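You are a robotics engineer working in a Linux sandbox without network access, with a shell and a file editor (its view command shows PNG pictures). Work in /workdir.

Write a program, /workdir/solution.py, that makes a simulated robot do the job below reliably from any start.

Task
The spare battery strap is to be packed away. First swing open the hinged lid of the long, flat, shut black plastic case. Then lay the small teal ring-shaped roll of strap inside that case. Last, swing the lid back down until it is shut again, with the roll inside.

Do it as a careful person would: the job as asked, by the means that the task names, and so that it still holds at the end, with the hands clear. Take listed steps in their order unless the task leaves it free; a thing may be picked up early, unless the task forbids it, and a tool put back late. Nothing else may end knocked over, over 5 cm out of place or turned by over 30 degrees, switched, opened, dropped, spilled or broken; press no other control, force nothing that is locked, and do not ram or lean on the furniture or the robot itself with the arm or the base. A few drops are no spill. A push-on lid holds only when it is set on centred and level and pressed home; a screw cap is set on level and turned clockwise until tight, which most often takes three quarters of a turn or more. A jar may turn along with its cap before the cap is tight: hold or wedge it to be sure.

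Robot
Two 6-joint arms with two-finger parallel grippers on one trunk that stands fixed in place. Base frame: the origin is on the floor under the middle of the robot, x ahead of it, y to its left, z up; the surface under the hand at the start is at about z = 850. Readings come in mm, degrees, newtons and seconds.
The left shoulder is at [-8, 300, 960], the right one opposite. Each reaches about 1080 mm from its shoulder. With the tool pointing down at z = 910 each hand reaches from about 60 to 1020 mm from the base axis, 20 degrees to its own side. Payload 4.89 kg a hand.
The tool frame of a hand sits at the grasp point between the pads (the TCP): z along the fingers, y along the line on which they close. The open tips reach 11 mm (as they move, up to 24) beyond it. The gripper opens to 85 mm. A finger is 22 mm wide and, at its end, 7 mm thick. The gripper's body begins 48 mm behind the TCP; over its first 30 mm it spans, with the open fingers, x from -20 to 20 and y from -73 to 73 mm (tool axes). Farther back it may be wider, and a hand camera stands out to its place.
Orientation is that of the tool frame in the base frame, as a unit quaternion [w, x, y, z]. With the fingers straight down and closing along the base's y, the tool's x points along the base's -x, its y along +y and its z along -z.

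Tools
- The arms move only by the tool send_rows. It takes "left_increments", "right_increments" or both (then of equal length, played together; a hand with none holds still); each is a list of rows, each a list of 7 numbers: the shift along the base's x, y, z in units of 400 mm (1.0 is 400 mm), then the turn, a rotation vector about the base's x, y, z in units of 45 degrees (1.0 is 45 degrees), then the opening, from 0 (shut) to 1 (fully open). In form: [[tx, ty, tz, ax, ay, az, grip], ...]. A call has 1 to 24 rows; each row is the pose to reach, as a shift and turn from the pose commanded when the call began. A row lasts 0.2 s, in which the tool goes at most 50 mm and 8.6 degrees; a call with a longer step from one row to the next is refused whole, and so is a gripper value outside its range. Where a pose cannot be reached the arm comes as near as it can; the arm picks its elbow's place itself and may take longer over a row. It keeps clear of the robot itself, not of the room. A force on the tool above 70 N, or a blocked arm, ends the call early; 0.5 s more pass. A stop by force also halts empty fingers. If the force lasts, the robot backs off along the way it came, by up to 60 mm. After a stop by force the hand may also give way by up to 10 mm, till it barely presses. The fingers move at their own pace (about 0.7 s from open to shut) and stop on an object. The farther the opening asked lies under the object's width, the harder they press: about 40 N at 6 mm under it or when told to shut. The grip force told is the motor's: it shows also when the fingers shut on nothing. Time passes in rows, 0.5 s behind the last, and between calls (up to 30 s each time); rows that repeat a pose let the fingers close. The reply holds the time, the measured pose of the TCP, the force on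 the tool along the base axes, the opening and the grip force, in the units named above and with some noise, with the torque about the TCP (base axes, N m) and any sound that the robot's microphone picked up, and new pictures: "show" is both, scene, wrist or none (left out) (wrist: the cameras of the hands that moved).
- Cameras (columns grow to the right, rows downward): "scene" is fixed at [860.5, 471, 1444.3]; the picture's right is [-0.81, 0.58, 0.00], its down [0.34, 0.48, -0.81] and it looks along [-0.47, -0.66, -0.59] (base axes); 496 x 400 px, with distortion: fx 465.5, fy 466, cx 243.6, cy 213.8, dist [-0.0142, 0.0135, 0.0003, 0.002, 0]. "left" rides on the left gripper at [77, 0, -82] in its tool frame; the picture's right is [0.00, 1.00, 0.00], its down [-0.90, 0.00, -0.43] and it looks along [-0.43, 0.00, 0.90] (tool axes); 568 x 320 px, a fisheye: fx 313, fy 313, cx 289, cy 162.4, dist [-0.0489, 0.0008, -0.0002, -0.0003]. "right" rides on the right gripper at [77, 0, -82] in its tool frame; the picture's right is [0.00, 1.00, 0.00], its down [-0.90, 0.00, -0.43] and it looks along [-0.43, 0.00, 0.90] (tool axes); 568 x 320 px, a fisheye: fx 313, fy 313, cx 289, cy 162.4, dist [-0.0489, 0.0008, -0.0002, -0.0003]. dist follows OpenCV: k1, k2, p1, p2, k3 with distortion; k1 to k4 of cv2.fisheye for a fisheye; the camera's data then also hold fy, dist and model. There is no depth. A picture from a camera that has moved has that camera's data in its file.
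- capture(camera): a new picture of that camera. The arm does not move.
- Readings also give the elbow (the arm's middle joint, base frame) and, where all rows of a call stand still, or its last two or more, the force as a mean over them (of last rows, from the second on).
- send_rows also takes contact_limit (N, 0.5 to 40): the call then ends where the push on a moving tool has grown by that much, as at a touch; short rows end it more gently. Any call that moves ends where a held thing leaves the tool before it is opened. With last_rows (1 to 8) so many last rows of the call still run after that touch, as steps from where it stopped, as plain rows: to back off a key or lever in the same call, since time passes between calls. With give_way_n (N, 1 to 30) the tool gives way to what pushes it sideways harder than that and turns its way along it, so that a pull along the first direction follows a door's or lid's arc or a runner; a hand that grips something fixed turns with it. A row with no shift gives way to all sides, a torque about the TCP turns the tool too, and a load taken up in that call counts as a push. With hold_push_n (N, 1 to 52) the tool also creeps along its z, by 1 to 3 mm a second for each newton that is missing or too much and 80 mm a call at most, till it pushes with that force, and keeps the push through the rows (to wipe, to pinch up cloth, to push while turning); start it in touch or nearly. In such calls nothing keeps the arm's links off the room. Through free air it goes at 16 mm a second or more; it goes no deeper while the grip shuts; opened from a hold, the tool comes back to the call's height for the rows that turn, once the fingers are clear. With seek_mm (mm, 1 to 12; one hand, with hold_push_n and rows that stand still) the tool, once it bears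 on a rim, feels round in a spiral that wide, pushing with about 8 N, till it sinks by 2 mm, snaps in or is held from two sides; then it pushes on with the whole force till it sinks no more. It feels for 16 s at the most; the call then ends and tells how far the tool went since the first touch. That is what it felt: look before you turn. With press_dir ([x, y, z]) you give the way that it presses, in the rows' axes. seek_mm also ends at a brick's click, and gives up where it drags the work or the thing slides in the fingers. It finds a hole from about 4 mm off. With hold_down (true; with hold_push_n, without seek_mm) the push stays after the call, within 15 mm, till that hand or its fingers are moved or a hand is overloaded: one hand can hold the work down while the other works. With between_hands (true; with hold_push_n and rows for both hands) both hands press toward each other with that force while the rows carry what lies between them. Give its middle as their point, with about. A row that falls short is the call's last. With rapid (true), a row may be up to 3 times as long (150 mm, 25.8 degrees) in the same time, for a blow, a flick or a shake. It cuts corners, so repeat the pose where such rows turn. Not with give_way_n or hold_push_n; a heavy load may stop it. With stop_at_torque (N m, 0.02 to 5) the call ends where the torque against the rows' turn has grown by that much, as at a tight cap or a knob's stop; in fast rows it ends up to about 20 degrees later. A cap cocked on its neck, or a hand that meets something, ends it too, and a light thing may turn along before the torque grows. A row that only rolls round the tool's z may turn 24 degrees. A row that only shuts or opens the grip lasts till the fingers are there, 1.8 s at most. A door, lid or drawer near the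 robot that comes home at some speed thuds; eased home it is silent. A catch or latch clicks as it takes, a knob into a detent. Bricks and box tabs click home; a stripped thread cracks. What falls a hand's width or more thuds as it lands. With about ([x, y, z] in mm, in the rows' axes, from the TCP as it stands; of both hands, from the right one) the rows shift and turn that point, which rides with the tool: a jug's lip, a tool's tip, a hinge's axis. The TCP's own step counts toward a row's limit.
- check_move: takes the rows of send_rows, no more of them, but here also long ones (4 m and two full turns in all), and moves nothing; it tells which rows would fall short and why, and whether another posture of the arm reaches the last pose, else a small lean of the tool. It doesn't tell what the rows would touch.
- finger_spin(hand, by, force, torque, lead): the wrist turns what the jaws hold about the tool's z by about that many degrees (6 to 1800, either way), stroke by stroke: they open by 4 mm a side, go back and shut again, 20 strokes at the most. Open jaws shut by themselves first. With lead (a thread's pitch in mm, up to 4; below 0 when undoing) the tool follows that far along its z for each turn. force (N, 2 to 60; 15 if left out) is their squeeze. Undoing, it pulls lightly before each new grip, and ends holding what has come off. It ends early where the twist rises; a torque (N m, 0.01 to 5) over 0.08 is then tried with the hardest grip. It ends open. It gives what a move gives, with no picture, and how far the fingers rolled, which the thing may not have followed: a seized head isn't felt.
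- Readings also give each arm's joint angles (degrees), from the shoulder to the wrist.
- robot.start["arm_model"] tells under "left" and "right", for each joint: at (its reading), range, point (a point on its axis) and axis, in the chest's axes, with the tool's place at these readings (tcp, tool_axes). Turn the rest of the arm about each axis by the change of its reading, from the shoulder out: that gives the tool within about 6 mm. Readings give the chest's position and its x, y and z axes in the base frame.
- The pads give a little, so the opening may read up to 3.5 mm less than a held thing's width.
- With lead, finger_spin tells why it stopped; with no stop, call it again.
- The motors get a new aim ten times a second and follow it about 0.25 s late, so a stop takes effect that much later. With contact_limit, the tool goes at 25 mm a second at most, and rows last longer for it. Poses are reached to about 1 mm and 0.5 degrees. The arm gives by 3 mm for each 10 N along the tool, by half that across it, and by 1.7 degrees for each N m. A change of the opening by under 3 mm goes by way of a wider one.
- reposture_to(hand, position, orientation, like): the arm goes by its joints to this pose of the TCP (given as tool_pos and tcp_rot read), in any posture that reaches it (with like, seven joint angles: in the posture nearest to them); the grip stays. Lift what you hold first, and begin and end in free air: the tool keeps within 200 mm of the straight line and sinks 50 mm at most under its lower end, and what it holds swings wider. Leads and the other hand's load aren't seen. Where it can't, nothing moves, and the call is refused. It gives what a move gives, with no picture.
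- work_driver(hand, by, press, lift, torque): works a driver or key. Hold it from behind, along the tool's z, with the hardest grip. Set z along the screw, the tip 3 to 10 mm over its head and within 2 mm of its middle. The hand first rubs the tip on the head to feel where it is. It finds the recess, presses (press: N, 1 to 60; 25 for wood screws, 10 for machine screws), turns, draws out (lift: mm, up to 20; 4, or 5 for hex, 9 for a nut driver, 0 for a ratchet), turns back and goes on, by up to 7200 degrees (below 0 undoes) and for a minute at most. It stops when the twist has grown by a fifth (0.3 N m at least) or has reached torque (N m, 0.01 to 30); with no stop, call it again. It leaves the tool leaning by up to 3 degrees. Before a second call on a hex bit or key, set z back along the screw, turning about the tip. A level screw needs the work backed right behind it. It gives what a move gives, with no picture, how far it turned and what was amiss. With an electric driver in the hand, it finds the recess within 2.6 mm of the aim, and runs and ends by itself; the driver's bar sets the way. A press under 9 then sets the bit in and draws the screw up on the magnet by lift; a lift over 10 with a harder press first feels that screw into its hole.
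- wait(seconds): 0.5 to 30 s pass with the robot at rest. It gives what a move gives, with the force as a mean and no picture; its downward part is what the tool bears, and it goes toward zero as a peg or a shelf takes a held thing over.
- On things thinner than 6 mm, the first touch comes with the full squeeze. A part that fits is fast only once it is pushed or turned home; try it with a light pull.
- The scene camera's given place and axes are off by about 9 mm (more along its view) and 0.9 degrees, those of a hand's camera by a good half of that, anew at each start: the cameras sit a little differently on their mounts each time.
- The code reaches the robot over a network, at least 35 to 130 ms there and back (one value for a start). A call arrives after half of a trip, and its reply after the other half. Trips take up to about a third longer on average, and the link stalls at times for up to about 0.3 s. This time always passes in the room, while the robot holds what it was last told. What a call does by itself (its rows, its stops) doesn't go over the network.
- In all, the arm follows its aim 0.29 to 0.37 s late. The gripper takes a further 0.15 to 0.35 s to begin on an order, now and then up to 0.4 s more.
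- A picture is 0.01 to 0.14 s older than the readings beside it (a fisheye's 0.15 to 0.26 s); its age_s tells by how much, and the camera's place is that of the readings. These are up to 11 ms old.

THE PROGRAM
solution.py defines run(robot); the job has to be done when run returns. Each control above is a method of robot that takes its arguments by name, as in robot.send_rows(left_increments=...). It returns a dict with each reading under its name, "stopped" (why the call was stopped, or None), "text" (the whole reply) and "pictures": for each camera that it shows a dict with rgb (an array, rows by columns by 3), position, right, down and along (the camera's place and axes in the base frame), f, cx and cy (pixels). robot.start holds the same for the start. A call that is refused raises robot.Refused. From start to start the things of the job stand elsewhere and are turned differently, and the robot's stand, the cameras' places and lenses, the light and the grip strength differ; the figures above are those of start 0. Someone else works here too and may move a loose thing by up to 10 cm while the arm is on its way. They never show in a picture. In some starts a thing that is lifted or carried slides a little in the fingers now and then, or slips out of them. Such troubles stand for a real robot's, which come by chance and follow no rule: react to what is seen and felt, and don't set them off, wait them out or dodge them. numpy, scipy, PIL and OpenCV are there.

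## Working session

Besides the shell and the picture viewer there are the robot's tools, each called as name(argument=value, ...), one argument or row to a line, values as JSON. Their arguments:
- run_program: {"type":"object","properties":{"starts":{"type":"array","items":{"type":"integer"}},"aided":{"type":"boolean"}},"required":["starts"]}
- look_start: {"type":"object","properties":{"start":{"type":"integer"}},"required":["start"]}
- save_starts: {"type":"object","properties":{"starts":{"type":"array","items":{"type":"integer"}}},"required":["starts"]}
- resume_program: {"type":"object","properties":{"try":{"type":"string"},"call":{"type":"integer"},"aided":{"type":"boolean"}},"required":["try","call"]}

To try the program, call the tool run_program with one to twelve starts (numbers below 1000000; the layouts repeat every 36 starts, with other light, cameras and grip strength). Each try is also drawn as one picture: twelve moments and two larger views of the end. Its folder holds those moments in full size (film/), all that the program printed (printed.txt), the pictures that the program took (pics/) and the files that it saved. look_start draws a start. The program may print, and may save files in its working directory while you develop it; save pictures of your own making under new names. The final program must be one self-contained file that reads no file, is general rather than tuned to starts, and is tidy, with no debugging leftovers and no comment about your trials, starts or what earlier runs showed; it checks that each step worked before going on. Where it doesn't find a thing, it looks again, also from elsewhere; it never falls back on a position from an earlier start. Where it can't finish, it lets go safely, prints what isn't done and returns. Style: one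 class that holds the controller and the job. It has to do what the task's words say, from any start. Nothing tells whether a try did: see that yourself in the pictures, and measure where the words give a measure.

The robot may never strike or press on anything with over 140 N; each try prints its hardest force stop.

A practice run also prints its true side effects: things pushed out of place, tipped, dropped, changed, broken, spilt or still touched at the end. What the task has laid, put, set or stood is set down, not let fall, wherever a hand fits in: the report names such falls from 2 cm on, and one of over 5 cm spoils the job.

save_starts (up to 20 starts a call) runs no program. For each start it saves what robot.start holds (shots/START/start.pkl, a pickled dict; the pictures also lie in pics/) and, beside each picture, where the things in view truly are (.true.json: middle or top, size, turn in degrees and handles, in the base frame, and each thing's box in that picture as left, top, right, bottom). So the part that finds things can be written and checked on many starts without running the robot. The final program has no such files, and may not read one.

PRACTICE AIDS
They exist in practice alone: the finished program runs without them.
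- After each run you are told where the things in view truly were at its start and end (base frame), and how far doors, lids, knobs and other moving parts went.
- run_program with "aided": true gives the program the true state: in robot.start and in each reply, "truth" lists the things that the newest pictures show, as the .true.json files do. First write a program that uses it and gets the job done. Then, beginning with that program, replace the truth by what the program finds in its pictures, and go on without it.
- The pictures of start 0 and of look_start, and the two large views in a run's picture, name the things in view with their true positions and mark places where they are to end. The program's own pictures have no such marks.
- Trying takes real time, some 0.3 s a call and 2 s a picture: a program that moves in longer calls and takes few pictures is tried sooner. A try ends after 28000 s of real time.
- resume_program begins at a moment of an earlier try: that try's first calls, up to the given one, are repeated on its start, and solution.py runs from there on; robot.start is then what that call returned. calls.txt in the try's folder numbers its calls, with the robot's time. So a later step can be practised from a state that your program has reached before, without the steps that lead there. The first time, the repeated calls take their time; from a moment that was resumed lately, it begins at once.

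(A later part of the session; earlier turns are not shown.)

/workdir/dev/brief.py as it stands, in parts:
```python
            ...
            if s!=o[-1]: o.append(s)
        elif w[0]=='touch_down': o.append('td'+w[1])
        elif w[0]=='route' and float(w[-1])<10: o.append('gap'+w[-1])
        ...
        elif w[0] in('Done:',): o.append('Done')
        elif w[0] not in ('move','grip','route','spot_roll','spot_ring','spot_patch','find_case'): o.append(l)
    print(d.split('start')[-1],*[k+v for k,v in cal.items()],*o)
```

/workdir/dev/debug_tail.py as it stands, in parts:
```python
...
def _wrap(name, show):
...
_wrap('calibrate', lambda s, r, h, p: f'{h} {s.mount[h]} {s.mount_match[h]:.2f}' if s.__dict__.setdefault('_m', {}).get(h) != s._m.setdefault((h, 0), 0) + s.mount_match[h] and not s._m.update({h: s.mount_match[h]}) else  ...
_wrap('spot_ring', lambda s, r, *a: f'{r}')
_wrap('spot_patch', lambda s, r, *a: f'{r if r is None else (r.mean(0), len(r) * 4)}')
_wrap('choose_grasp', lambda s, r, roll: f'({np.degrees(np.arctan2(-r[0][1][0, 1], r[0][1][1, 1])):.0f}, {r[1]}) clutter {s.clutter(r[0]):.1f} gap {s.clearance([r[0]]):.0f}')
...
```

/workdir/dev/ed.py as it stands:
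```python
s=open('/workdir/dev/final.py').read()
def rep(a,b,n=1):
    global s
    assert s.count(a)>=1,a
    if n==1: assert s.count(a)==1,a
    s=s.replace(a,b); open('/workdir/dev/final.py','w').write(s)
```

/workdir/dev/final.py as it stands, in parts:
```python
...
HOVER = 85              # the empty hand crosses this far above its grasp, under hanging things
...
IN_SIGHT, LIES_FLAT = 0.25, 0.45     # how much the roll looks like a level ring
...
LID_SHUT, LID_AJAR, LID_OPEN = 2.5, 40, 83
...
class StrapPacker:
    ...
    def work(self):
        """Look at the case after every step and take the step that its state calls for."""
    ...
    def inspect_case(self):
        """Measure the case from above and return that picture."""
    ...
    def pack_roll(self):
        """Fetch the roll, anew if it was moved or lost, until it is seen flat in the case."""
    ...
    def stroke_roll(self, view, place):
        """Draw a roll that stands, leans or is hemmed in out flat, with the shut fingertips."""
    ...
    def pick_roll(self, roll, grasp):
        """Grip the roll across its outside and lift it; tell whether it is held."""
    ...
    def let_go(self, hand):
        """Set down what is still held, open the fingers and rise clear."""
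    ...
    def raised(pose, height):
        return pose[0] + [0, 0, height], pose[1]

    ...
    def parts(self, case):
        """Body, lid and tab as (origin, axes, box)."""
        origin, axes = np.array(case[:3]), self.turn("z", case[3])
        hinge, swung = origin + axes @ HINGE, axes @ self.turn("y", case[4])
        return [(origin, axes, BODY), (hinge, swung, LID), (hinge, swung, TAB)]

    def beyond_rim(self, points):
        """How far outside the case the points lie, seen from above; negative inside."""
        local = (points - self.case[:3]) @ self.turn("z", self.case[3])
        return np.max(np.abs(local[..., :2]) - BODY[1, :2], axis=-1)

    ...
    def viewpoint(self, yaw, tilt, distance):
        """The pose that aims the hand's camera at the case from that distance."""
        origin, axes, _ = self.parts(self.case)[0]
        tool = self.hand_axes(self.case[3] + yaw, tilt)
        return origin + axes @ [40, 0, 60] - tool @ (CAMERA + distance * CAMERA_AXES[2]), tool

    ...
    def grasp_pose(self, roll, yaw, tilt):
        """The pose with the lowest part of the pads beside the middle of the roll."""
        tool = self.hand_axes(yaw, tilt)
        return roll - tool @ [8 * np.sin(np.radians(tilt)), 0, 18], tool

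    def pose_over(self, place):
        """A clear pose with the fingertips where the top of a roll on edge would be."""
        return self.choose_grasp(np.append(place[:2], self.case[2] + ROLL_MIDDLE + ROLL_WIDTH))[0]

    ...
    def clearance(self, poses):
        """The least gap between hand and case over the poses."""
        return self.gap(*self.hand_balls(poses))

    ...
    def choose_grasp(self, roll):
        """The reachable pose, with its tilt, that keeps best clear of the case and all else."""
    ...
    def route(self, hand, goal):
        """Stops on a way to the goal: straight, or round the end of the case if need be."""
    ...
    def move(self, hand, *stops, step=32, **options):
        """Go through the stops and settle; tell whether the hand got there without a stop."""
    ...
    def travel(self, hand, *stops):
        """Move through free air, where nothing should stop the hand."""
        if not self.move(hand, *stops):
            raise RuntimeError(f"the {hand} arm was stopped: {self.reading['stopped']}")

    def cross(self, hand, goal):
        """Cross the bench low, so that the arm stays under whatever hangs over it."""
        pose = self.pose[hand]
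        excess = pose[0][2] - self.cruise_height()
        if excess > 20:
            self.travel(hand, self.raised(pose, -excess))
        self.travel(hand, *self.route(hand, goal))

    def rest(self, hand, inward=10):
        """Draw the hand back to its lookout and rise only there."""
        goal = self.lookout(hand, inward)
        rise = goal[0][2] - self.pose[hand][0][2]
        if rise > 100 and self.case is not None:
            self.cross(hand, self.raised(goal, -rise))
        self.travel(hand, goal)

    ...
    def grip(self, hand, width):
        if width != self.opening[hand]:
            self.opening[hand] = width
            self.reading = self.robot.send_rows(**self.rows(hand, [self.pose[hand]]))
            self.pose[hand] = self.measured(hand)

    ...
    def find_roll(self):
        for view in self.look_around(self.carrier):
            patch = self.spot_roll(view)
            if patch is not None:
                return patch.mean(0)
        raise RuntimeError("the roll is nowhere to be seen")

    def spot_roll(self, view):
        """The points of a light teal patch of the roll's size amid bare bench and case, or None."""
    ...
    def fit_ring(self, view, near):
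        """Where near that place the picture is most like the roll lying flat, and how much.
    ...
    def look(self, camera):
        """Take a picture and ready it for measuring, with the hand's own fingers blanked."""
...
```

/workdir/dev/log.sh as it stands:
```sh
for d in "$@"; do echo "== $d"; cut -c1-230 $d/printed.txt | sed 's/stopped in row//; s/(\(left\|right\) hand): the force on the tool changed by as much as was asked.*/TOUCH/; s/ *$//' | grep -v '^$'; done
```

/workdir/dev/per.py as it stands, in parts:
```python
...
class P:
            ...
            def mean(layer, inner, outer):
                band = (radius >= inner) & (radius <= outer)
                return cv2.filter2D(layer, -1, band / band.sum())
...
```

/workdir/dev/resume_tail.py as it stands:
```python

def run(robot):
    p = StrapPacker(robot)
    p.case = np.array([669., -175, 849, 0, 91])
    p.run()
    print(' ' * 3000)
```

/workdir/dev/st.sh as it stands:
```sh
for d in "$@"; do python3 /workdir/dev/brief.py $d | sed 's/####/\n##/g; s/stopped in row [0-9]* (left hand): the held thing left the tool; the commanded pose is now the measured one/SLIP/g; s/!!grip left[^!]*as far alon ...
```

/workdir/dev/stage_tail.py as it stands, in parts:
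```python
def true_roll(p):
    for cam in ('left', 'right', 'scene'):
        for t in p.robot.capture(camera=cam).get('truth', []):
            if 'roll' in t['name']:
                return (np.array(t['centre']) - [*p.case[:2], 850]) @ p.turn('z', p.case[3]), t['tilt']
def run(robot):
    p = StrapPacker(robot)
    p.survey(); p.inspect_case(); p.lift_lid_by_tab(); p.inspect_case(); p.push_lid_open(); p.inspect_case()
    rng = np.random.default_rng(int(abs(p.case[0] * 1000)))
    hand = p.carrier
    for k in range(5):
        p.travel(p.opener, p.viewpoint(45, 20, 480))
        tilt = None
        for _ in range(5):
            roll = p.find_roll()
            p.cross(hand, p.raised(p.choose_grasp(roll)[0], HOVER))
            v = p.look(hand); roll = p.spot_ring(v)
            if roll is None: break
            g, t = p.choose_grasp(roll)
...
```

```bash
cd /workdir/dev; cat > e8.py <<'EOF'
from ed import rep
rep("        greenish = np.clip(((green - red) / (green + red + 20) - 0.01) / 0.08, 0, 1)\n","        teal = (green > 1.04 * red + 9) & (blue > 0.55 * green) & (blue < 1.25 * green)\n")
rep('''                "teal": greenish * (blue > 0.55 * green) * (blue < 1.2 * green),
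                "bare":''','''                "teal": np.float32(teal), "bare":''')
rep("        self.dbg = []\n","")
rep("            self.dbg.append((points[patch].mean(0), sizes[label], clear.mean(), light.mean()))\n","            shaded = self.beyond_rim(points[patch].mean(0)) < 25\n")
rep("if light.mean() > 0.15 and clear.mean() > 0.75:","if (shaded or light.mean() > 0.2) and clear.mean() > 0.75:")
rep('''            if patch is not None and self.beyond_rim(patch.mean(0)) > 0:
                self.packed = False
''','''            if lid >= LID_OPEN if patch is None else 0 < self.beyond_rim(patch.mean(0)) < 150:
                self.packed = False
''')
EOF
python3 e8.py
python3 - <<'EOF'
import re
s=open('/workdir/dev/debug_tail.py').read()
s=s.replace("_wrap('spot_ring', lambda s, r, *a: f'{r}')","_wrap('fit_ring', lambda s, r, *a: f'{r[0]} {r[1]:.2f}')").replace("'spot_patch'","'spot_roll'")
open('/workdir/dev/debug_tail.py','w').write(s)
s=open('/workdir/dev/brief.py').read()
s=s.replace("        elif w[0]=='touch_down'","        elif w[0]=='fit_ring': o.append('R'+w[-1])\n        elif w[0]=='spot_roll' and w[1]=='None': o.append('?')\n        elif w[0]=='touch_down'")
open('/workdir/dev/brief.py','w').write(s)
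s=open('/workdir/dev/stage_tail.py').read()
s=s[:s.index("    for k in range(5)")]+'''    for k in range(4):
        p.travel(p.opener, p.viewpoint(45, 20, 480))
        tilt = None
        for _ in range(4):
            roll = p.find_roll()
            p.cross(hand, p.raised(p.pose_over(roll), HOVER - 38))
            v = p.look(hand); roll, m = p.fit_ring(v, roll)
            if m < LIES_FLAT: break
            g, t = p.choose_grasp(roll)
            if p.clearance([g]) < 6:
                print('## fixture-stroke'); p.stroke_roll(v, roll)
            else:
                e = p.bench_error
                if p.pick_roll(roll, g): tilt = t
                if p.beyond_rim(roll) < 0: p.bench_error = e
                if tilt: break
            p.let_go(hand)
        if tilt is None: p.let_go(hand); p.rest(hand); break
        kind = rng.random(); off = rng.uniform(1, 10) * rng.choice([-1, -1, 1])
        uv = [rng.uniform(-35, 10), 131.5 + off] if kind < 0.7 else [-53 + off, rng.uniform(40, 120)]
        o, A, _ = p.parts(p.case)[0]
        p.move(hand, *p.route(hand, p.grasp_pose(o + A @ [*uv, 56], p.case[3], tilt)), step=25)
        p.grip(hand, 58); p.let_go(hand)
        print('#### staged', np.round(uv), tilt, true_roll(p), 't', p.reading['clock'])
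        p.pack_roll()
        r = p.spot_roll(p.inspect_case())
        print('#### result', r is not None, true_roll(p), 'case', p.case, 't', p.reading['clock'])
    p.work()
    print(' ' * 3000)
'''
open('/workdir/dev/stage_tail.py','w').write(s)
EOF
cd ..; sed -i 's/669., -175/669., -125/' dev/resume_tail.py; cat dev/final.py dev/debug_tail.py dev/resume_tail.py > solution.py; python3 -c "import solution"; awk '$2>470 && $2<480' runs/016_start24/calls.txt
```

```text
250 471.7 s send_rows
251 474.5 s send_rows
252 477.6 s send_rows
253 477.7 s capture
254 478.0 s capture
```

resume_program(
  try="016_start24",
  call=252,
)

```text
start 24: the program ran to its end; ended at 629 s after 72 calls; force stops 0; side effects: none; picture: runs/017_start24/film.png
truly, at the start (base frame, mm): battery case lid middle [669.0, -125.0, 888.0], turned to -0.0 degrees (shut 0.0, open 92.0); hook and loop roll middle [949.0, 173.0, 856.0], turned -17.0 degrees; battery case top [669.0, -125.0, 854.0], turned -90.0 degrees; body clip middle [531.0, 404.0, 914.0], turned -65.0 degrees; pliers handle middle [489.0, 292.0, 858.0], turned to 0.0 degrees (shut 0.0, open 32.0); right body post middle [535.0, 405.0, 909.0], turned to -0.0 degrees (shut -90.0, open 90.0); pliers middle [496.0, 323.0, 857.0], turned -153.0 degrees; hex driver middle [689.0, 267.0, 859.0], turned 1.0 degrees; left body post middle [626.0, 409.0, 909.0], turned to -0.0 degrees (shut -90.0, open 90.0); front wheel middle [478.0, 453.0, 896.0], turned -86.0 degrees; left steering knuckle middle [675.0, 465.0, 896.0], turned to 0.0 degrees (shut -14.0, open 14.0); front wheel middle [681.0, 466.0, 896.0], turned 94.0 degrees; black battery lead middle [500.0, 529.0, 909.0]; red battery lead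 middle [494.0, 529.0, 908.0]; right front battery strap middle [499.0, 540.0, 895.0], turned -90.0 degrees; right battery plug middle [494.0, 560.0, 907.0], turned 4.0 degrees
truly, at the end (base frame, mm): battery case lid middle [668.0, -125.0, 888.0], turned to -0.0 degrees (shut 0.0, open 92.0); hook and loop roll middle [660.0, -51.0, 860.0], turned -115.0 degrees; battery case top [668.0, -125.0, 854.0], turned -90.0 degrees; battery case middle [668.0, -125.0, 867.0], turned -90.0 degrees; pack C connector middle [756.0, -111.0, 879.0], turned to -0.0 degrees (shut 0.0, open 40.0); battery pack middle [756.0, -97.0, 869.0], turned -90.0 degrees; pliers handle middle [489.0, 292.0, 858.0], turned to 0.0 degrees (shut 0.0, open 32.0); pliers middle [496.0, 323.0, 857.0], turned -153.0 degrees; charging lead plug middle [765.0, -223.0, 853.0], turned 0.0 degrees; pack D connector middle [856.0, -111.0, 879.0], turned to -0.0 degrees (shut 0.0, open 40.0); battery pack middle [856.0, -97.0, 869.0], turned -90.0 degrees; hex driver middle [689.0, 267.0, 859.0], turned 1.0 degrees; body clip middle [624.0, 413.0, 914.0], turned -144.0 degrees; left body post middle [626.0, 409.0, 909.0], turned to -0.0 degrees (shut -90.0, open 90.0); black charging lead middle [826.0, -308.0, 854.0]; red charging lead middle [823.0, -315.0, 853.0]
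truly, parts that move: battery case lid turns from 0 (shut) to 92 (open) degrees: -0 at the start, -0 to 91.7 on the way, -0 at the end; pliers handle turns from 0 (shut) to 32 (open) degrees: 0 at the start, 0 to 0 on the way, 0 at the end; right body post turns from -90 (shut) to 90 (open) degrees: -0 at the start, -0 to -0 on the way, -0 at the end; left body post turns from -90 (shut) to 90 (open) degrees: -0 at the start, -0 to -0 on the way, -0 at the end; left steering knuckle turns from -14 (shut) to 14 (open) degrees: 0 at the start, 0 to 0 on the way, 0 at the end; pack C connector turns from 0 (shut) to 40 (open) degrees: -0 at the start, -0 to -0 on the way, -0 at the end; pack D connector turns from 0 (shut) to 40 (open) degrees: -0 at the start, -0 to -0 on the way, -0 at the end; charger mode switch slides from 0 (shut) to 14 (open) mm: 0 at the start, 0 to 0 on the way, 0 at the end
```

```bash
cd /workdir; bash dev/st.sh runs/017_*; bash dev/log.sh runs/017_* | sed -n '/stroke_roll/,/fit_ring/p' | head -30; cat dev/final.py dev/debug_tail.py dev/stage_tail.py > solution.py
```

```text
24 l1.00 r1.00 FIND 92°.94 (-15,10)g9 R0.03 (-15,10)g3 STROKE_ROLL (-15,10)g11 (-15,10)g11 R0.01 (-15,10)g1 STROKE_ROLL (-15,10)g10 (-0,10)g20 R0.86 92°.93 SHUT -1°.88 ? Done
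>> stroke_roll t 509.0
   spot_roll (array([658.6,  -9.8, 871.9]), 1092)
   choose_grasp (-15, 10) clutter 3.5 gap 11
   grip left 0 -> 0.0 28.9N
   route 1 gap 40
   move left [657.5  -9.9 915.9] err 32.0 F [ 0.1 -0.3  0.2] w 0.0   23 TOUCH
   move left [659.8 -23.5 889.9] err 6.0 F [ 0.8 -0.3  1.2] w 0.0   9 TOUCH
   grip left 58 -> 57.3 0.0N
   grip left 85 -> 85.3 0.2N
   spot_roll (array([656.6,  -9.7, 871.9]), 1076)
   choose_grasp (-15, 10) clutter 2.7 gap 11
   route 1 gap 29
   fit_ring [663.6 -12.7 859.9] 0.01
>> stroke_roll t 548.8
   spot_roll (array([656.2, -11. , 871.9]), 1068)
   choose_grasp (-15, 10) clutter 1.9 gap 10
   grip left 0 -> 0.2 28.9N
   route 1 gap 42
   move left [655.4 -11.2 891.2] err 7.4 F [-0.6  0.   0.8] w 0.2   22 TOUCH
   move left [657.  -24.5 891. ] err 1.3 F [-0.9  1.4  2.5] w 0.2
   move left [657.  -24.6 890.8] err 7.0 F [-0.1 -0.1  1.6] w 0.2   5 TOUCH
   move left [659.8 -39.  887.7] err 3.9 F [0.7 0.4 0.1] w 0.2   6 TOUCH
   move left [662.2 -52.5 887.8] err 1.1 F [-0.5  0.2  3.1] w 0.2
   grip left 58 -> 58.6 0.1N
   grip left 85 -> 84.9 0.0N
   spot_roll (array([657.3, -50.7, 871.9]), 784)
   choose_grasp (-0, 10) clutter 3.0 gap 20
   route 1 gap 36
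   fit_ring [661.3 -51.7 859.9] 0.86
```

```bash
cd /workdir/dev; cat > e9.py <<'EOF'
from ed import rep
rep('''        for _ in range(3):
            depth =''','''        for _ in range(6):
            depth =''')
rep("position + 14 * way","position + 6 * way")
EOF
python3 e9.py; cd ..; cat dev/final.py dev/debug_tail.py dev/stage_tail.py > solution.py; python3 -c "import solution"
```

```text
(no output)
```

run_program(
  starts=[25,27,30,31],
  aided=true,
)

```text
start 25: the program ran to its end; ended at 417 s after 231 calls; force stops 0; side effects: hook and loop roll was let fall 3 cm into its place; picture: runs/018_start25/film.png
truly, at the start (base frame, mm): battery case lid middle [619.0, -175.0, 888.0], turned to -0.0 degrees (shut 0.0, open 92.0); hook and loop roll middle [949.0, 143.0, 856.0], turned 79.0 degrees; battery case top [619.0, -175.0, 854.0], turned -90.0 degrees; body clip middle [481.0, 354.0, 914.0], turned -65.0 degrees; right body post middle [485.0, 355.0, 909.0], turned to -0.0 degrees (shut -90.0, open 90.0); left body post middle [576.0, 359.0, 909.0], turned to -0.0 degrees (shut -90.0, open 90.0); hex driver middle [639.0, 217.0, 859.0], turned 1.0 degrees; pliers handle middle [439.0, 242.0, 858.0], turned to 0.0 degrees (shut 0.0, open 32.0); pliers middle [446.0, 273.0, 857.0], turned -153.0 degrees; front wheel middle [428.0, 403.0, 896.0], turned -86.0 degrees; battery case middle [619.0, -175.0, 867.0], turned -90.0 degrees; left steering knuckle middle [625.0, 415.0, 896.0], turned to 0.0 degrees (shut -14.0, open 14.0); front wheel middle [631.0, 416.0, 896.0], turned 94.0 degrees; transmitter power switch middle [757.0, -533.0, 1042.0], slid to 0.0 (shut 0.0, open 8.0); pack C connector middle [706.0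, -161.0, 879.0], turned to -0.0 degrees (shut 0.0, open 40.0); charging lead plug middle [715.0, -273.0, 853.0], turned 0.0 degrees
truly, at the end (base frame, mm): battery case lid middle [618.0, -175.0, 888.0], turned to -0.0 degrees (shut 0.0, open 92.0); hook and loop roll middle [609.0, -92.0, 860.0], turned -57.0 degrees; battery case top [619.0, -175.0, 854.0], turned -90.0 degrees; battery case middle [619.0, -175.0, 867.0], turned -90.0 degrees; pliers handle middle [439.0, 242.0, 858.0], turned to 0.0 degrees (shut 0.0, open 32.0); pack C connector middle [706.0, -161.0, 879.0], turned to -0.0 degrees (shut 0.0, open 40.0); pliers middle [446.0, 273.0, 857.0], turned -153.0 degrees; right body post middle [485.0, 355.0, 909.0], turned to -0.0 degrees (shut -90.0, open 90.0); battery pack middle [706.0, -147.0, 869.0], turned -90.0 degrees; right front axle middle [422.0, 403.0, 896.0], turned to -0.0 degrees (shut 0.0, open 360.0); front wheel middle [428.0, 403.0, 896.0], turned -86.0 degrees; charging lead plug middle [715.0, -273.0, 853.0], turned 0.0 degrees; body clip middle [574.0, 363.0, 914.0], turned -144.0 degrees; left body post middle [576.0, 359.0, 909.0], turned to -0.0 degrees (shut -90.0, open 90.0); hex driver middle [639.0, 217.0, 859.0], turned 1.0 degrees; pack D connector middle [806.0, -161.0, 879.0], turned to -0.0 degrees (shut 0.0, open 40.0)
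truly, parts that move: battery case lid turns from 0 (shut) to 92 (open) degrees: -0 at the start, -0 to 89.9 on the way, -0 at the end; right body post turns from -90 (shut) to 90 (open) degrees: -0 at the start, -0 to -0 on the way, -0 at the end; left body post turns from -90 (shut) to 90 (open) degrees: -0 at the start, -0 to -0 on the way, -0 at the end; pliers handle turns from 0 (shut) to 32 (open) degrees: 0 at the start, 0 to 0 on the way, 0 at the end; left steering knuckle turns from -14 (shut) to 14 (open) degrees: 0 at the start, 0 to 0 on the way, 0 at the end; transmitter power switch slides from 0 (shut) to 8 (open) mm: 0 at the start, 0 to 0 on the way, 0 at the end; pack C connector turns from 0 (shut) to 40 (open) degrees: -0 at the start, -0 to -0 on the way, -0 at the end; pack D connector turns from 0 (shut) to 40 (open) degrees: -0 at the start, -0 to -0 on the way, -0 at the end

start 27: the program ran to its end; ended at 480 s after 278 calls; force stops 0; side effects: none; picture: runs/018_start27/film.png
truly, at the start (base frame, mm): battery case lid middle [619.0, -125.0, 888.0], turned to -0.0 degrees (shut 0.0, open 92.0); hook and loop roll middle [755.0, 142.0, 856.0], turned -138.0 degrees; battery case top [619.0, -125.0, 854.0], turned -90.0 degrees; pliers handle middle [439.0, 292.0, 858.0], turned to 0.0 degrees (shut 0.0, open 32.0); pliers middle [446.0, 323.0, 857.0], turned -153.0 degrees; hex driver middle [639.0, 267.0, 859.0], turned 1.0 degrees; transmitter power switch middle [757.0, -483.0, 1042.0], slid to 0.0 (shut 0.0, open 8.0); body clip middle [481.0, 404.0, 914.0], turned -65.0 degrees; right body post middle [485.0, 405.0, 909.0], turned to -0.0 degrees (shut -90.0, open 90.0); steering wheel middle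 [716.0, -544.0, 1002.0], turned to 0.0 degrees (shut 0.0, open 35.0); steering trim knob middle [757.0, -532.0, 1043.0], turned to -0.0 degrees (shut -90.0, open 90.0); left body post middle [576.0, 409.0, 909.0], turned to -0.0 degrees (shut -90.0, open 90.0); battery case middle [619.0, -125.0, 867.0], turned -90.0 degrees; front wheel middle [428.0, 453.0, 896.0], turned -86.0 degrees; throttle trigger middle [760.0, -491.0, 951.0], turned to -0.0 degrees (shut 0.0, open 24.0); charging lead plug middle [715.0, -223.0, 853.0], turned 0.0 degrees
truly, at the end (base frame, mm): battery case lid middle [619.0, -126.0, 888.0], turned to -0.0 degrees (shut 0.0, open 92.0); hook and loop roll middle [603.0, -77.0, 860.0], turned -48.0 degrees; battery case top [619.0, -126.0, 854.0], turned -90.0 degrees; battery case middle [619.0, -126.0, 867.0], turned -90.0 degrees; pack C connector middle [706.0, -111.0, 879.0], turned to -0.0 degrees (shut 0.0, open 40.0); pliers handle middle [439.0, 292.0, 858.0], turned to 0.0 degrees (shut 0.0, open 32.0); battery pack middle [706.0, -97.0, 869.0], turned -90.0 degrees; pliers middle [446.0, 323.0, 857.0], turned -153.0 degrees; body clip middle [481.0, 404.0, 914.0], turned -65.0 degrees; right body post middle [485.0, 405.0, 909.0], turned to -0.0 degrees (shut -90.0, open 90.0); charging lead plug middle [715.0, -223.0, 853.0], turned 0.0 degrees; hex driver middle [639.0, 267.0, 859.0], turned 1.0 degrees; pack D connector middle [806.0, -111.0, 879.0], turned to -0.0 degrees (shut 0.0, open 40.0); right front axle middle [422.0, 453.0, 896.0], turned to -0.0 degrees (shut 0.0, open 360.0); front wheel middle [428.0, 453.0, 896.0], turned -86.0 degrees; body clip middle [574.0, 413.0, 914.0], turned -144.0 degrees
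truly, parts that move: battery case lid turns from 0 (shut) to 92 (open) degrees: -0 at the start, -0 to 90.2 on the way, -0 at the end; pliers handle turns from 0 (shut) to 32 (open) degrees: 0 at the start, 0 to 0 on the way, 0 at the end; transmitter power switch slides from 0 (shut) to 8 (open) mm: 0 at the start, 0 to 0 on the way, 0 at the end; right body post turns from -90 (shut) to 90 (open) degrees: -0 at the start, -0 to -0 on the way, -0 at the end; steering wheel turns from 0 (shut) to 35 (open) degrees: 0 at the start, 0 to 0 on the way, 0 at the end; steering trim knob turns from -90 (shut) to 90 (open) degrees: -0 at the start, -0 to -0 on the way, -0 at the end; left body post turns from -90 (shut) to 90 (open) degrees: -0 at the start, -0 to -0 on the way, -0 at the end; throttle trigger turns from 0 (shut) to 24 (open) degrees: -0 at the start, -0 to -0 on the way, -0 at the end

start 30: the program ran to its end; ended at 421 s after 226 calls; force stops 0; side effects: none; picture: runs/018_start30/film.png
truly, at the start (base frame, mm): battery case lid middle [668.0, -225.0, 888.0], turned to -0.0 degrees (shut 0.0, open 92.0); hook and loop roll middle [704.0, 0.0, 856.0], turned 148.0 degrees; battery case top [669.0, -225.0, 854.0], turned -90.0 degrees; pliers handle middle [489.0, 192.0, 858.0], turned to 0.0 degrees (shut 0.0, open 32.0); pliers middle [496.0, 223.0, 857.0], turned -153.0 degrees; hex driver middle [689.0, 167.0, 859.0], turned 1.0 degrees; right body post middle [535.0, 305.0, 909.0], turned to -0.0 degrees (shut -90.0, open 90.0); left body post middle [626.0, 309.0, 909.0], turned to -0.0 degrees (shut -90.0, open 90.0); transmitter power switch middle [807.0, -583.0, 1042.0], slid to 0.0 (shut 0.0, open 8.0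); front wheel middle [478.0, 353.0, 896.0], turned -86.0 degrees; steering wheel middle [765.0, -644.0, 1002.0], turned to 0.0 degrees (shut 0.0, open 35.0); steering trim knob middle [807.0, -632.0, 1043.0], turned to -0.0 degrees (shut -90.0, open 90.0); battery case middle [669.0, -225.0, 867.0], turned -90.0 degrees
truly, at the end (base frame, mm): battery case lid middle [669.0, -226.0, 888.0], turned to -0.0 degrees (shut 0.0, open 92.0); hook and loop roll middle [677.0, -145.0, 860.0], turned -150.0 degrees; battery case top [669.0, -226.0, 854.0], turned -90.0 degrees; battery case middle [669.0, -226.0, 867.0], turned -90.0 degrees; right body post middle [535.0, 305.0, 909.0], turned to -0.0 degrees (shut -90.0, open 90.0); pack C connector middle [756.0, -211.0, 879.0], turned to -0.0 degrees (shut 0.0, open 40.0); pliers middle [496.0, 223.0, 857.0], turned -153.0 degrees; pliers handle middle [489.0, 192.0, 858.0], turned to 0.0 degrees (shut 0.0, open 32.0); front wheel middle [478.0, 353.0, 896.0], turned -86.0 degrees; battery pack middle [756.0, -197.0, 869.0], turned -90.0 degrees; charging lead plug middle [765.0, -323.0, 853.0], turned 0.0 degrees; body clip middle [624.0, 313.0, 914.0], turned -144.0 degrees; red battery lead middle [494.0, 429.0, 908.0]; black battery lead middle [500.0, 429.0, 909.0]; left body post middle [626.0, 309.0, 909.0], turned to -0.0 degrees (shut -90.0, open 90.0); pack D connector middle [856.0, -211.0, 879.0], turned to -0.0 degrees (shut 0.0, open 40.0)
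truly, parts that move: battery case lid turns from 0 (shut) to 92 (open) degrees: -0 at the start, -0 to 91.7 on the way, -0 at the end; pliers handle turns from 0 (shut) to 32 (open) degrees: 0 at the start, 0 to 0 on the way, 0 at the end; right body post turns from -90 (shut) to 90 (open) degrees: -0 at the start, -0 to -0 on the way, -0 at the end; left body post turns from -90 (shut) to 90 (open) degrees: -0 at the start, -0 to -0 on the way, -0 at the end; transmitter power switch slides from 0 (shut) to 8 (open) mm: 0 at the start, 0 to 0 on the way, 0 at the end; steering wheel turns from 0 (shut) to 35 (open) degrees: 0 at the start, 0 to 0 on the way, 0 at the end; steering trim knob turns from -90 (shut) to 90 (open) degrees: -0 at the start, -0 to -0 on the way, -0 at the end; pack A connector turns from 0 (shut) to 40 (open) degrees: -0 at the start, -0 to -0 on the way, -0 at the end

start 31: the program ran to its end; ended at 471 s after 253 calls; force stops 0; side effects: hook and loop roll was let fall 3 cm into its place; picture: runs/018_start31/film.png
truly, at the start (base frame, mm): battery case lid middle [568.0, -225.0, 888.0], turned to -0.0 degrees (shut 0.0, open 92.0); hook and loop roll middle [745.0, 102.0, 856.0], turned -152.0 degrees; battery case top [569.0, -225.0, 854.0], turned -90.0 degrees; transmitter power switch middle [707.0, -583.0, 1042.0], slid to 0.0 (shut 0.0, open 8.0); battery case middle [569.0, -225.0, 867.0], turned -90.0 degrees; charging lead plug middle [665.0, -323.0, 853.0], turned 0.0 degrees; steering trim knob middle [707.0, -632.0, 1043.0], turned to -0.0 degrees (shut -90.0, open 90.0); steering wheel middle [665.0, -644.0, 1002.0], turned to 0.0 degrees (shut 0.0, open 35.0); pack C connector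 middle [656.0, -211.0, 879.0], turned to -0.0 degrees (shut 0.0, open 40.0); throttle trigger middle [710.0, -591.0, 951.0], turned to -0.0 degrees (shut 0.0, open 24.0); battery pack middle [656.0, -197.0, 869.0], turned -90.0 degrees; red charging lead middle [723.0, -415.0, 853.0]; black charging lead middle [726.0, -409.0, 854.0]; radio transmitter middle [710.0, -618.0, 966.0], turned -90.0 degrees; pliers handle middle [389.0, 192.0, 858.0], turned to 0.0 degrees (shut 0.0, open 32.0); pliers middle [396.0, 223.0, 857.0], turned -153.0 degrees
truly, at the end (base frame, mm): battery case lid middle [570.0, -227.0, 888.0], turned to -0.0 degrees (shut 0.0, open 92.0); hook and loop roll middle [578.0, -146.0, 860.0], turned 23.0 degrees; battery case top [570.0, -227.0, 854.0], turned -90.0 degrees; body clip middle [431.0, 304.0, 914.0], turned -65.0 degrees; right body post middle [435.0, 305.0, 909.0], turned to -0.0 degrees (shut -90.0, open 90.0); battery case middle [570.0, -227.0, 867.0], turned -90.0 degrees; pliers handle middle [389.0, 192.0, 858.0], turned to 0.0 degrees (shut 0.0, open 32.0); pliers middle [396.0, 223.0, 857.0], turned -153.0 degrees; body clip middle [524.0, 313.0, 914.0], turned -144.0 degrees; left body post middle [526.0, 309.0, 909.0], turned to -0.0 degrees (shut -90.0, open 90.0); front wheel middle [378.0, 353.0, 896.0], turned -86.0 degrees; right front axle middle [372.0, 353.0, 896.0], turned to -0.0 degrees (shut 0.0, open 360.0); pack C connector middle [656.0, -211.0, 879.0], turned to -0.0 degrees (shut 0.0, open 40.0); battery pack middle [656.0, -197.0, 869.0], turned -90.0 degrees; hex driver middle [589.0, 167.0, 859.0], turned 1.0 degrees; black battery lead middle [400.0, 429.0, 909.0]
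truly, parts that move: battery case lid turns from 0 (shut) to 92 (open) degrees: -0 at the start, -0 to 91.9 on the way, -0 at the end; transmitter power switch slides from 0 (shut) to 8 (open) mm: 0 at the start, 0 to 0 on the way, 0 at the end; steering trim knob turns from -90 (shut) to 90 (open) degrees: -0 at the start, -0 to -0 on the way, -0 at the end; steering wheel turns from 0 (shut) to 35 (open) degrees: 0 at the start, 0 to 0 on the way, 0 at the end; pack C connector turns from 0 (shut) to 40 (open) degrees: -0 at the start, -0 to -0 on the way, -0 at the end; throttle trigger turns from 0 (shut) to 24 (open) degrees: -0 at the start, -0 to -0 on the way, -0 at the end; pliers handle turns from 0 (shut) to 32 (open) degrees: 0 at the start, 0 to 0 on the way, 0 at the end; right body post turns from -90 (shut) to 90 (open) degrees: -0 at the start, -0 to -0 on the way, -0 at the end
```

```bash
cd /workdir; bash dev/st.sh runs/018_*
```

```text
25 l0.96 r1.00 FIND 0°.90 TAB 0°.87 53°.92 OPEN 90°.93 (-15,10)g222 R0.90 (-15,10)g233 PICK td-0.1 R0.87 
## staged [-57.  48.] 10 (([-102.3,   49.7,    6. ]), 180) t 93.6 (-0,10)g35 R0.64 (-0,10)g27 PICK td-0.0 R0.42 LAY 90°.87 td0.1 (-15,10)g18 R0.82 90°.98 
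## result True (([-19.4,  51.6,  10. ]), 180) case [ 619.2 -175.7  847.7   -0.2   90.1] t 141.2 (-15,10)g17 R0.83 (15,10)g11 PICK td0.7 R0.53 
## staged [-23. 129.] 10 (([-12.6, 119.7,  24. ]), 113) t 177.8 (-0,10)g15 R0.00 (-30,10)g15 STROKE_ROLL (-30,10)g12 (-30,20)g12 R0.81 90°.98 
## result True (([-14.2,  83.9,  10. ]), 0) case [ 619.  -175.9  848.    -0.1   90. ] t 234.3 (-30,10)g9 R0.82 (-15,10)g-3 ## fixture-stroke STROKE_ROLL (-30,10)g11 (-30,10)g13 R0.85 (-0,20)g21 PICK td1.1 R0.50 
## staged [ -6. 124.] 20 (([-3.2, 71.9, 10. ]), 180) t 318.6 (-30,10)g16 R0.86 90°1.00 
## result True (([-3.3, 71.7, 10. ]), 180) case [ 619.1 -175.7  848.1   -0.2   89.9] t 333.6 (-30,10)g17 R0.86 (15,20)g11 PICK td0.9 R0.46 
## staged [-10. 129.] 20 (([-10.4,  83.7,  10. ]), 0) t 370.1 (15,10)g11 R0.78 90°.99 
## result True (([-10.1,  83.7,  10. ]), 0) case [ 618.9 -175.8  848.3   -0.1   90.2] t 384.4 90°.99 SHUT 0°.88 ?
27 l1.00 r1.00 FIND -0°.82 TAB 0°.85 54°.98 OPEN 91°.93 (-15,10)g60 R0.91 (-15,10)g67 PICK td0.4 R0.87 gap7 
## staged [ 10. 126.] 10 (([ 9.3, 83.8, 10. ]), 180) t 92.5 (30,20)g14 R0.88 90°.93 
## result True (([ 9.7, 83.5, 10. ]), 180) case [ 619.9 -125.4  847.7   -0.3   90.5] t 106.9 (30,20)g11 R0.88 (30,30)g6 PICK gap9 td1.6 R0.64 (30,20)g13 R0.88 (30,30)g6 PICK gap9 td1.4 R0.60 (30,20)g13 R0.87 (30,30)g6 ## fixture-stroke STROKE_ROLL (30,20)g13 (30,20)g18 R0.89 (-0,20)g23 PICK td0.8 R0.64 
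## staged [-58. 107.] 20 (([-102.4,   99.9,    6. ]), 0) t 225.1 ? (-15,10)g39 R0.76 (-15,10)g24 PICK td0.3 R0.58 LAY 91°.91 td0.0 (-30,10)g14 R0.91 91°.94 
## result True (([-15.2,  48.7,  10. ]), 0) case [ 619.9 -125.7  847.7   -0.3   90.6] t 282.8 (-0,10)g17 R0.89 (-0,10)g19 PICK td0.1 R0.65 
## staged [-61. 103.] 10 (([-105.4,  104.3,    6. ]), 180) t 317.0 (-0,10)g39 R0.75 (-0,10)g33 PICK td0.3 R0.52 LAY 91°.90 td-0.2 (-30,10)g13 R0.91 90°.97 
## result True (([-15.1,  48.6,  10. ]), 180) case [ 619.9 -125.6  847.9   -0.3   90.4] t 364.2 (-0,10)g16 R0.89 (-0,10)g19 PICK td-0.1 R0.64 
## staged [-33. 141.] 10 (([-32.8, 191.5,   6. ]), 0) t 398.8 (-0,10)g19 R0.82 (-45,10)g18 PICK td0.0 R0.76 LAY 91°.91 td-0.1 (-30,10)g13 R0.91 90°.96 
## result True (([-17.2,  48.9,  10. ]), 0) case [ 620.  -126.   847.7   -0.3   90.3] t 448.8 90°.98 SHUT 0°.89 ?
30 l0.96 r0.98 FIND -0°.78 TAB -0°.84 53°.95 OPEN 92°.98 (-15,10)g59 R0.91 (-15,10)g35 PICK td0.2 R0.83 
## staged [-56.  98.] 10 (([-6.3, 97.9, 10. ]), 180) t 92.5 (60,30)g11 R0.84 92°.94 
## result True (([-6.3, 98.1, 10. ]), 180) case [ 671.3 -227.1  848.1    0.    91.6] t 109.1 (-0,10)g6 R0.86 (60,20)g-2 ## fixture-stroke STROKE_ROLL (-60,30)g11 (30,10)g17 gap4 R0.88 (-15,10)g10 PICK td-0.5 R0.73 
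## staged [-30. 130.] 10 (([-24.3,  65.1,  10. ]), 0) t 200.1 (-0,10)g18 R0.89 91°.96 
## result True (([-24.5,  65.2,  10. ]), 0) case [ 671.5 -227.2  848.3   -0.    91.4] t 215.0 (-0,10)g13 R0.89 (-0,10)g13 PICK td-0.5 R0.28 (-30,10)g18 R0.93 (-0,20)g24 PICK td0.5 R0.65 
## staged [  8. 127.] 20 (([ 8.5, 86.2, 10. ]), 180) t 272.1 (30,20)g12 R0.86 92°.99 
## result True (([ 8.7, 86.1, 10. ]), 180) case [ 671.3 -227.1  848.5    0.    91.6] t 287.5 (-15,10)g6 R0.90 (45,30)g4 ## fixture-stroke STROKE_ROLL (30,20)g12 (-15,10)g21 R0.93 (-15,10)g14 PICK td-0.7 R0.79 
## staged [  6. 122.] 10 (([ 5.7, 82.1, 10. ]), 0) t 374.1 (-30,20)g13 R0.88 92°.94 
## result True (([ 6.1, 82.3, 10. ]), 0) case [ 671.  -227.3  848.5    0.    91.8] t 389.7 92°.94 SHUT 0°.82 ?
31 l1.00 r1.00 FIND 0°.80 TAB -0°.89 51°.93 OPEN 92°.90 (-15,10)g138 R0.91 (-15,10)g141 PICK td-0.2 R0.83 
## staged [  4. 133.] 10 (([ 4.7, 77.1, 10. ]), 180) t 96.5 (-30,20)g17 R0.86 92°.95 
## result True (([ 4.7, 77.2, 10. ]), 180) case [ 572.5 -228.2  848.2    0.2   91.9] t 112.0 (45,30)g13 R0.76 (30,30)g9 PICK td1.6 R0.00 (15,10)g23 R0.81 (-0,10)g15 PICK td-0.0 R0.56 
## staged [-55. 107.] 10 (([ -6.3, 108.2,  10. ]), 0) t 168.1 (-15,10)g7 R0.77 92°.92 
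## result True (([ -6. , 108.1,  10. ]), 0) case [ 572.2 -228.1  848.6    0.1   91.7] t 182.7 (-15,10)g9 R0.78 (-0,10)g-2 ## fixture-stroke STROKE_ROLL (-15,10)g8 (-15,10)g15 R0.84 (30,20)g9 PICK td0.8 R0.54 
## staged [-26. 128.] 20 (([-29. , 119.2,  24. ]), 90) t 269.6 (-15,10)g14 R0.00 (-30,10)g14 STROKE_ROLL (-15,10)g13 (-15,10)g6 R0.79 92°.96 
## result True (([-19. ,  99.9,  10. ]), 180) case [ 572.1 -227.9  848.6    0.1   91.7] t 334.1 (-15,10)g6 R0.78 (45,20)g-7 ## fixture-stroke STROKE_ROLL (-15,10)g6 (-15,10)g19 R0.83 (30,10)g12 PICK td-0.4 R0.60 
## staged [  6. 123.] 10 (([ 6. , 81.9, 10. ]), 0) t 422.2 (-30,20)g13 R0.85 92°.98 
## result True (([ 6.2, 81.9, 10. ]), 0) case [ 571.9 -227.9  848.6    0.1   91.9] t 437.8 92°.96 SHUT -0°.86 ?
```

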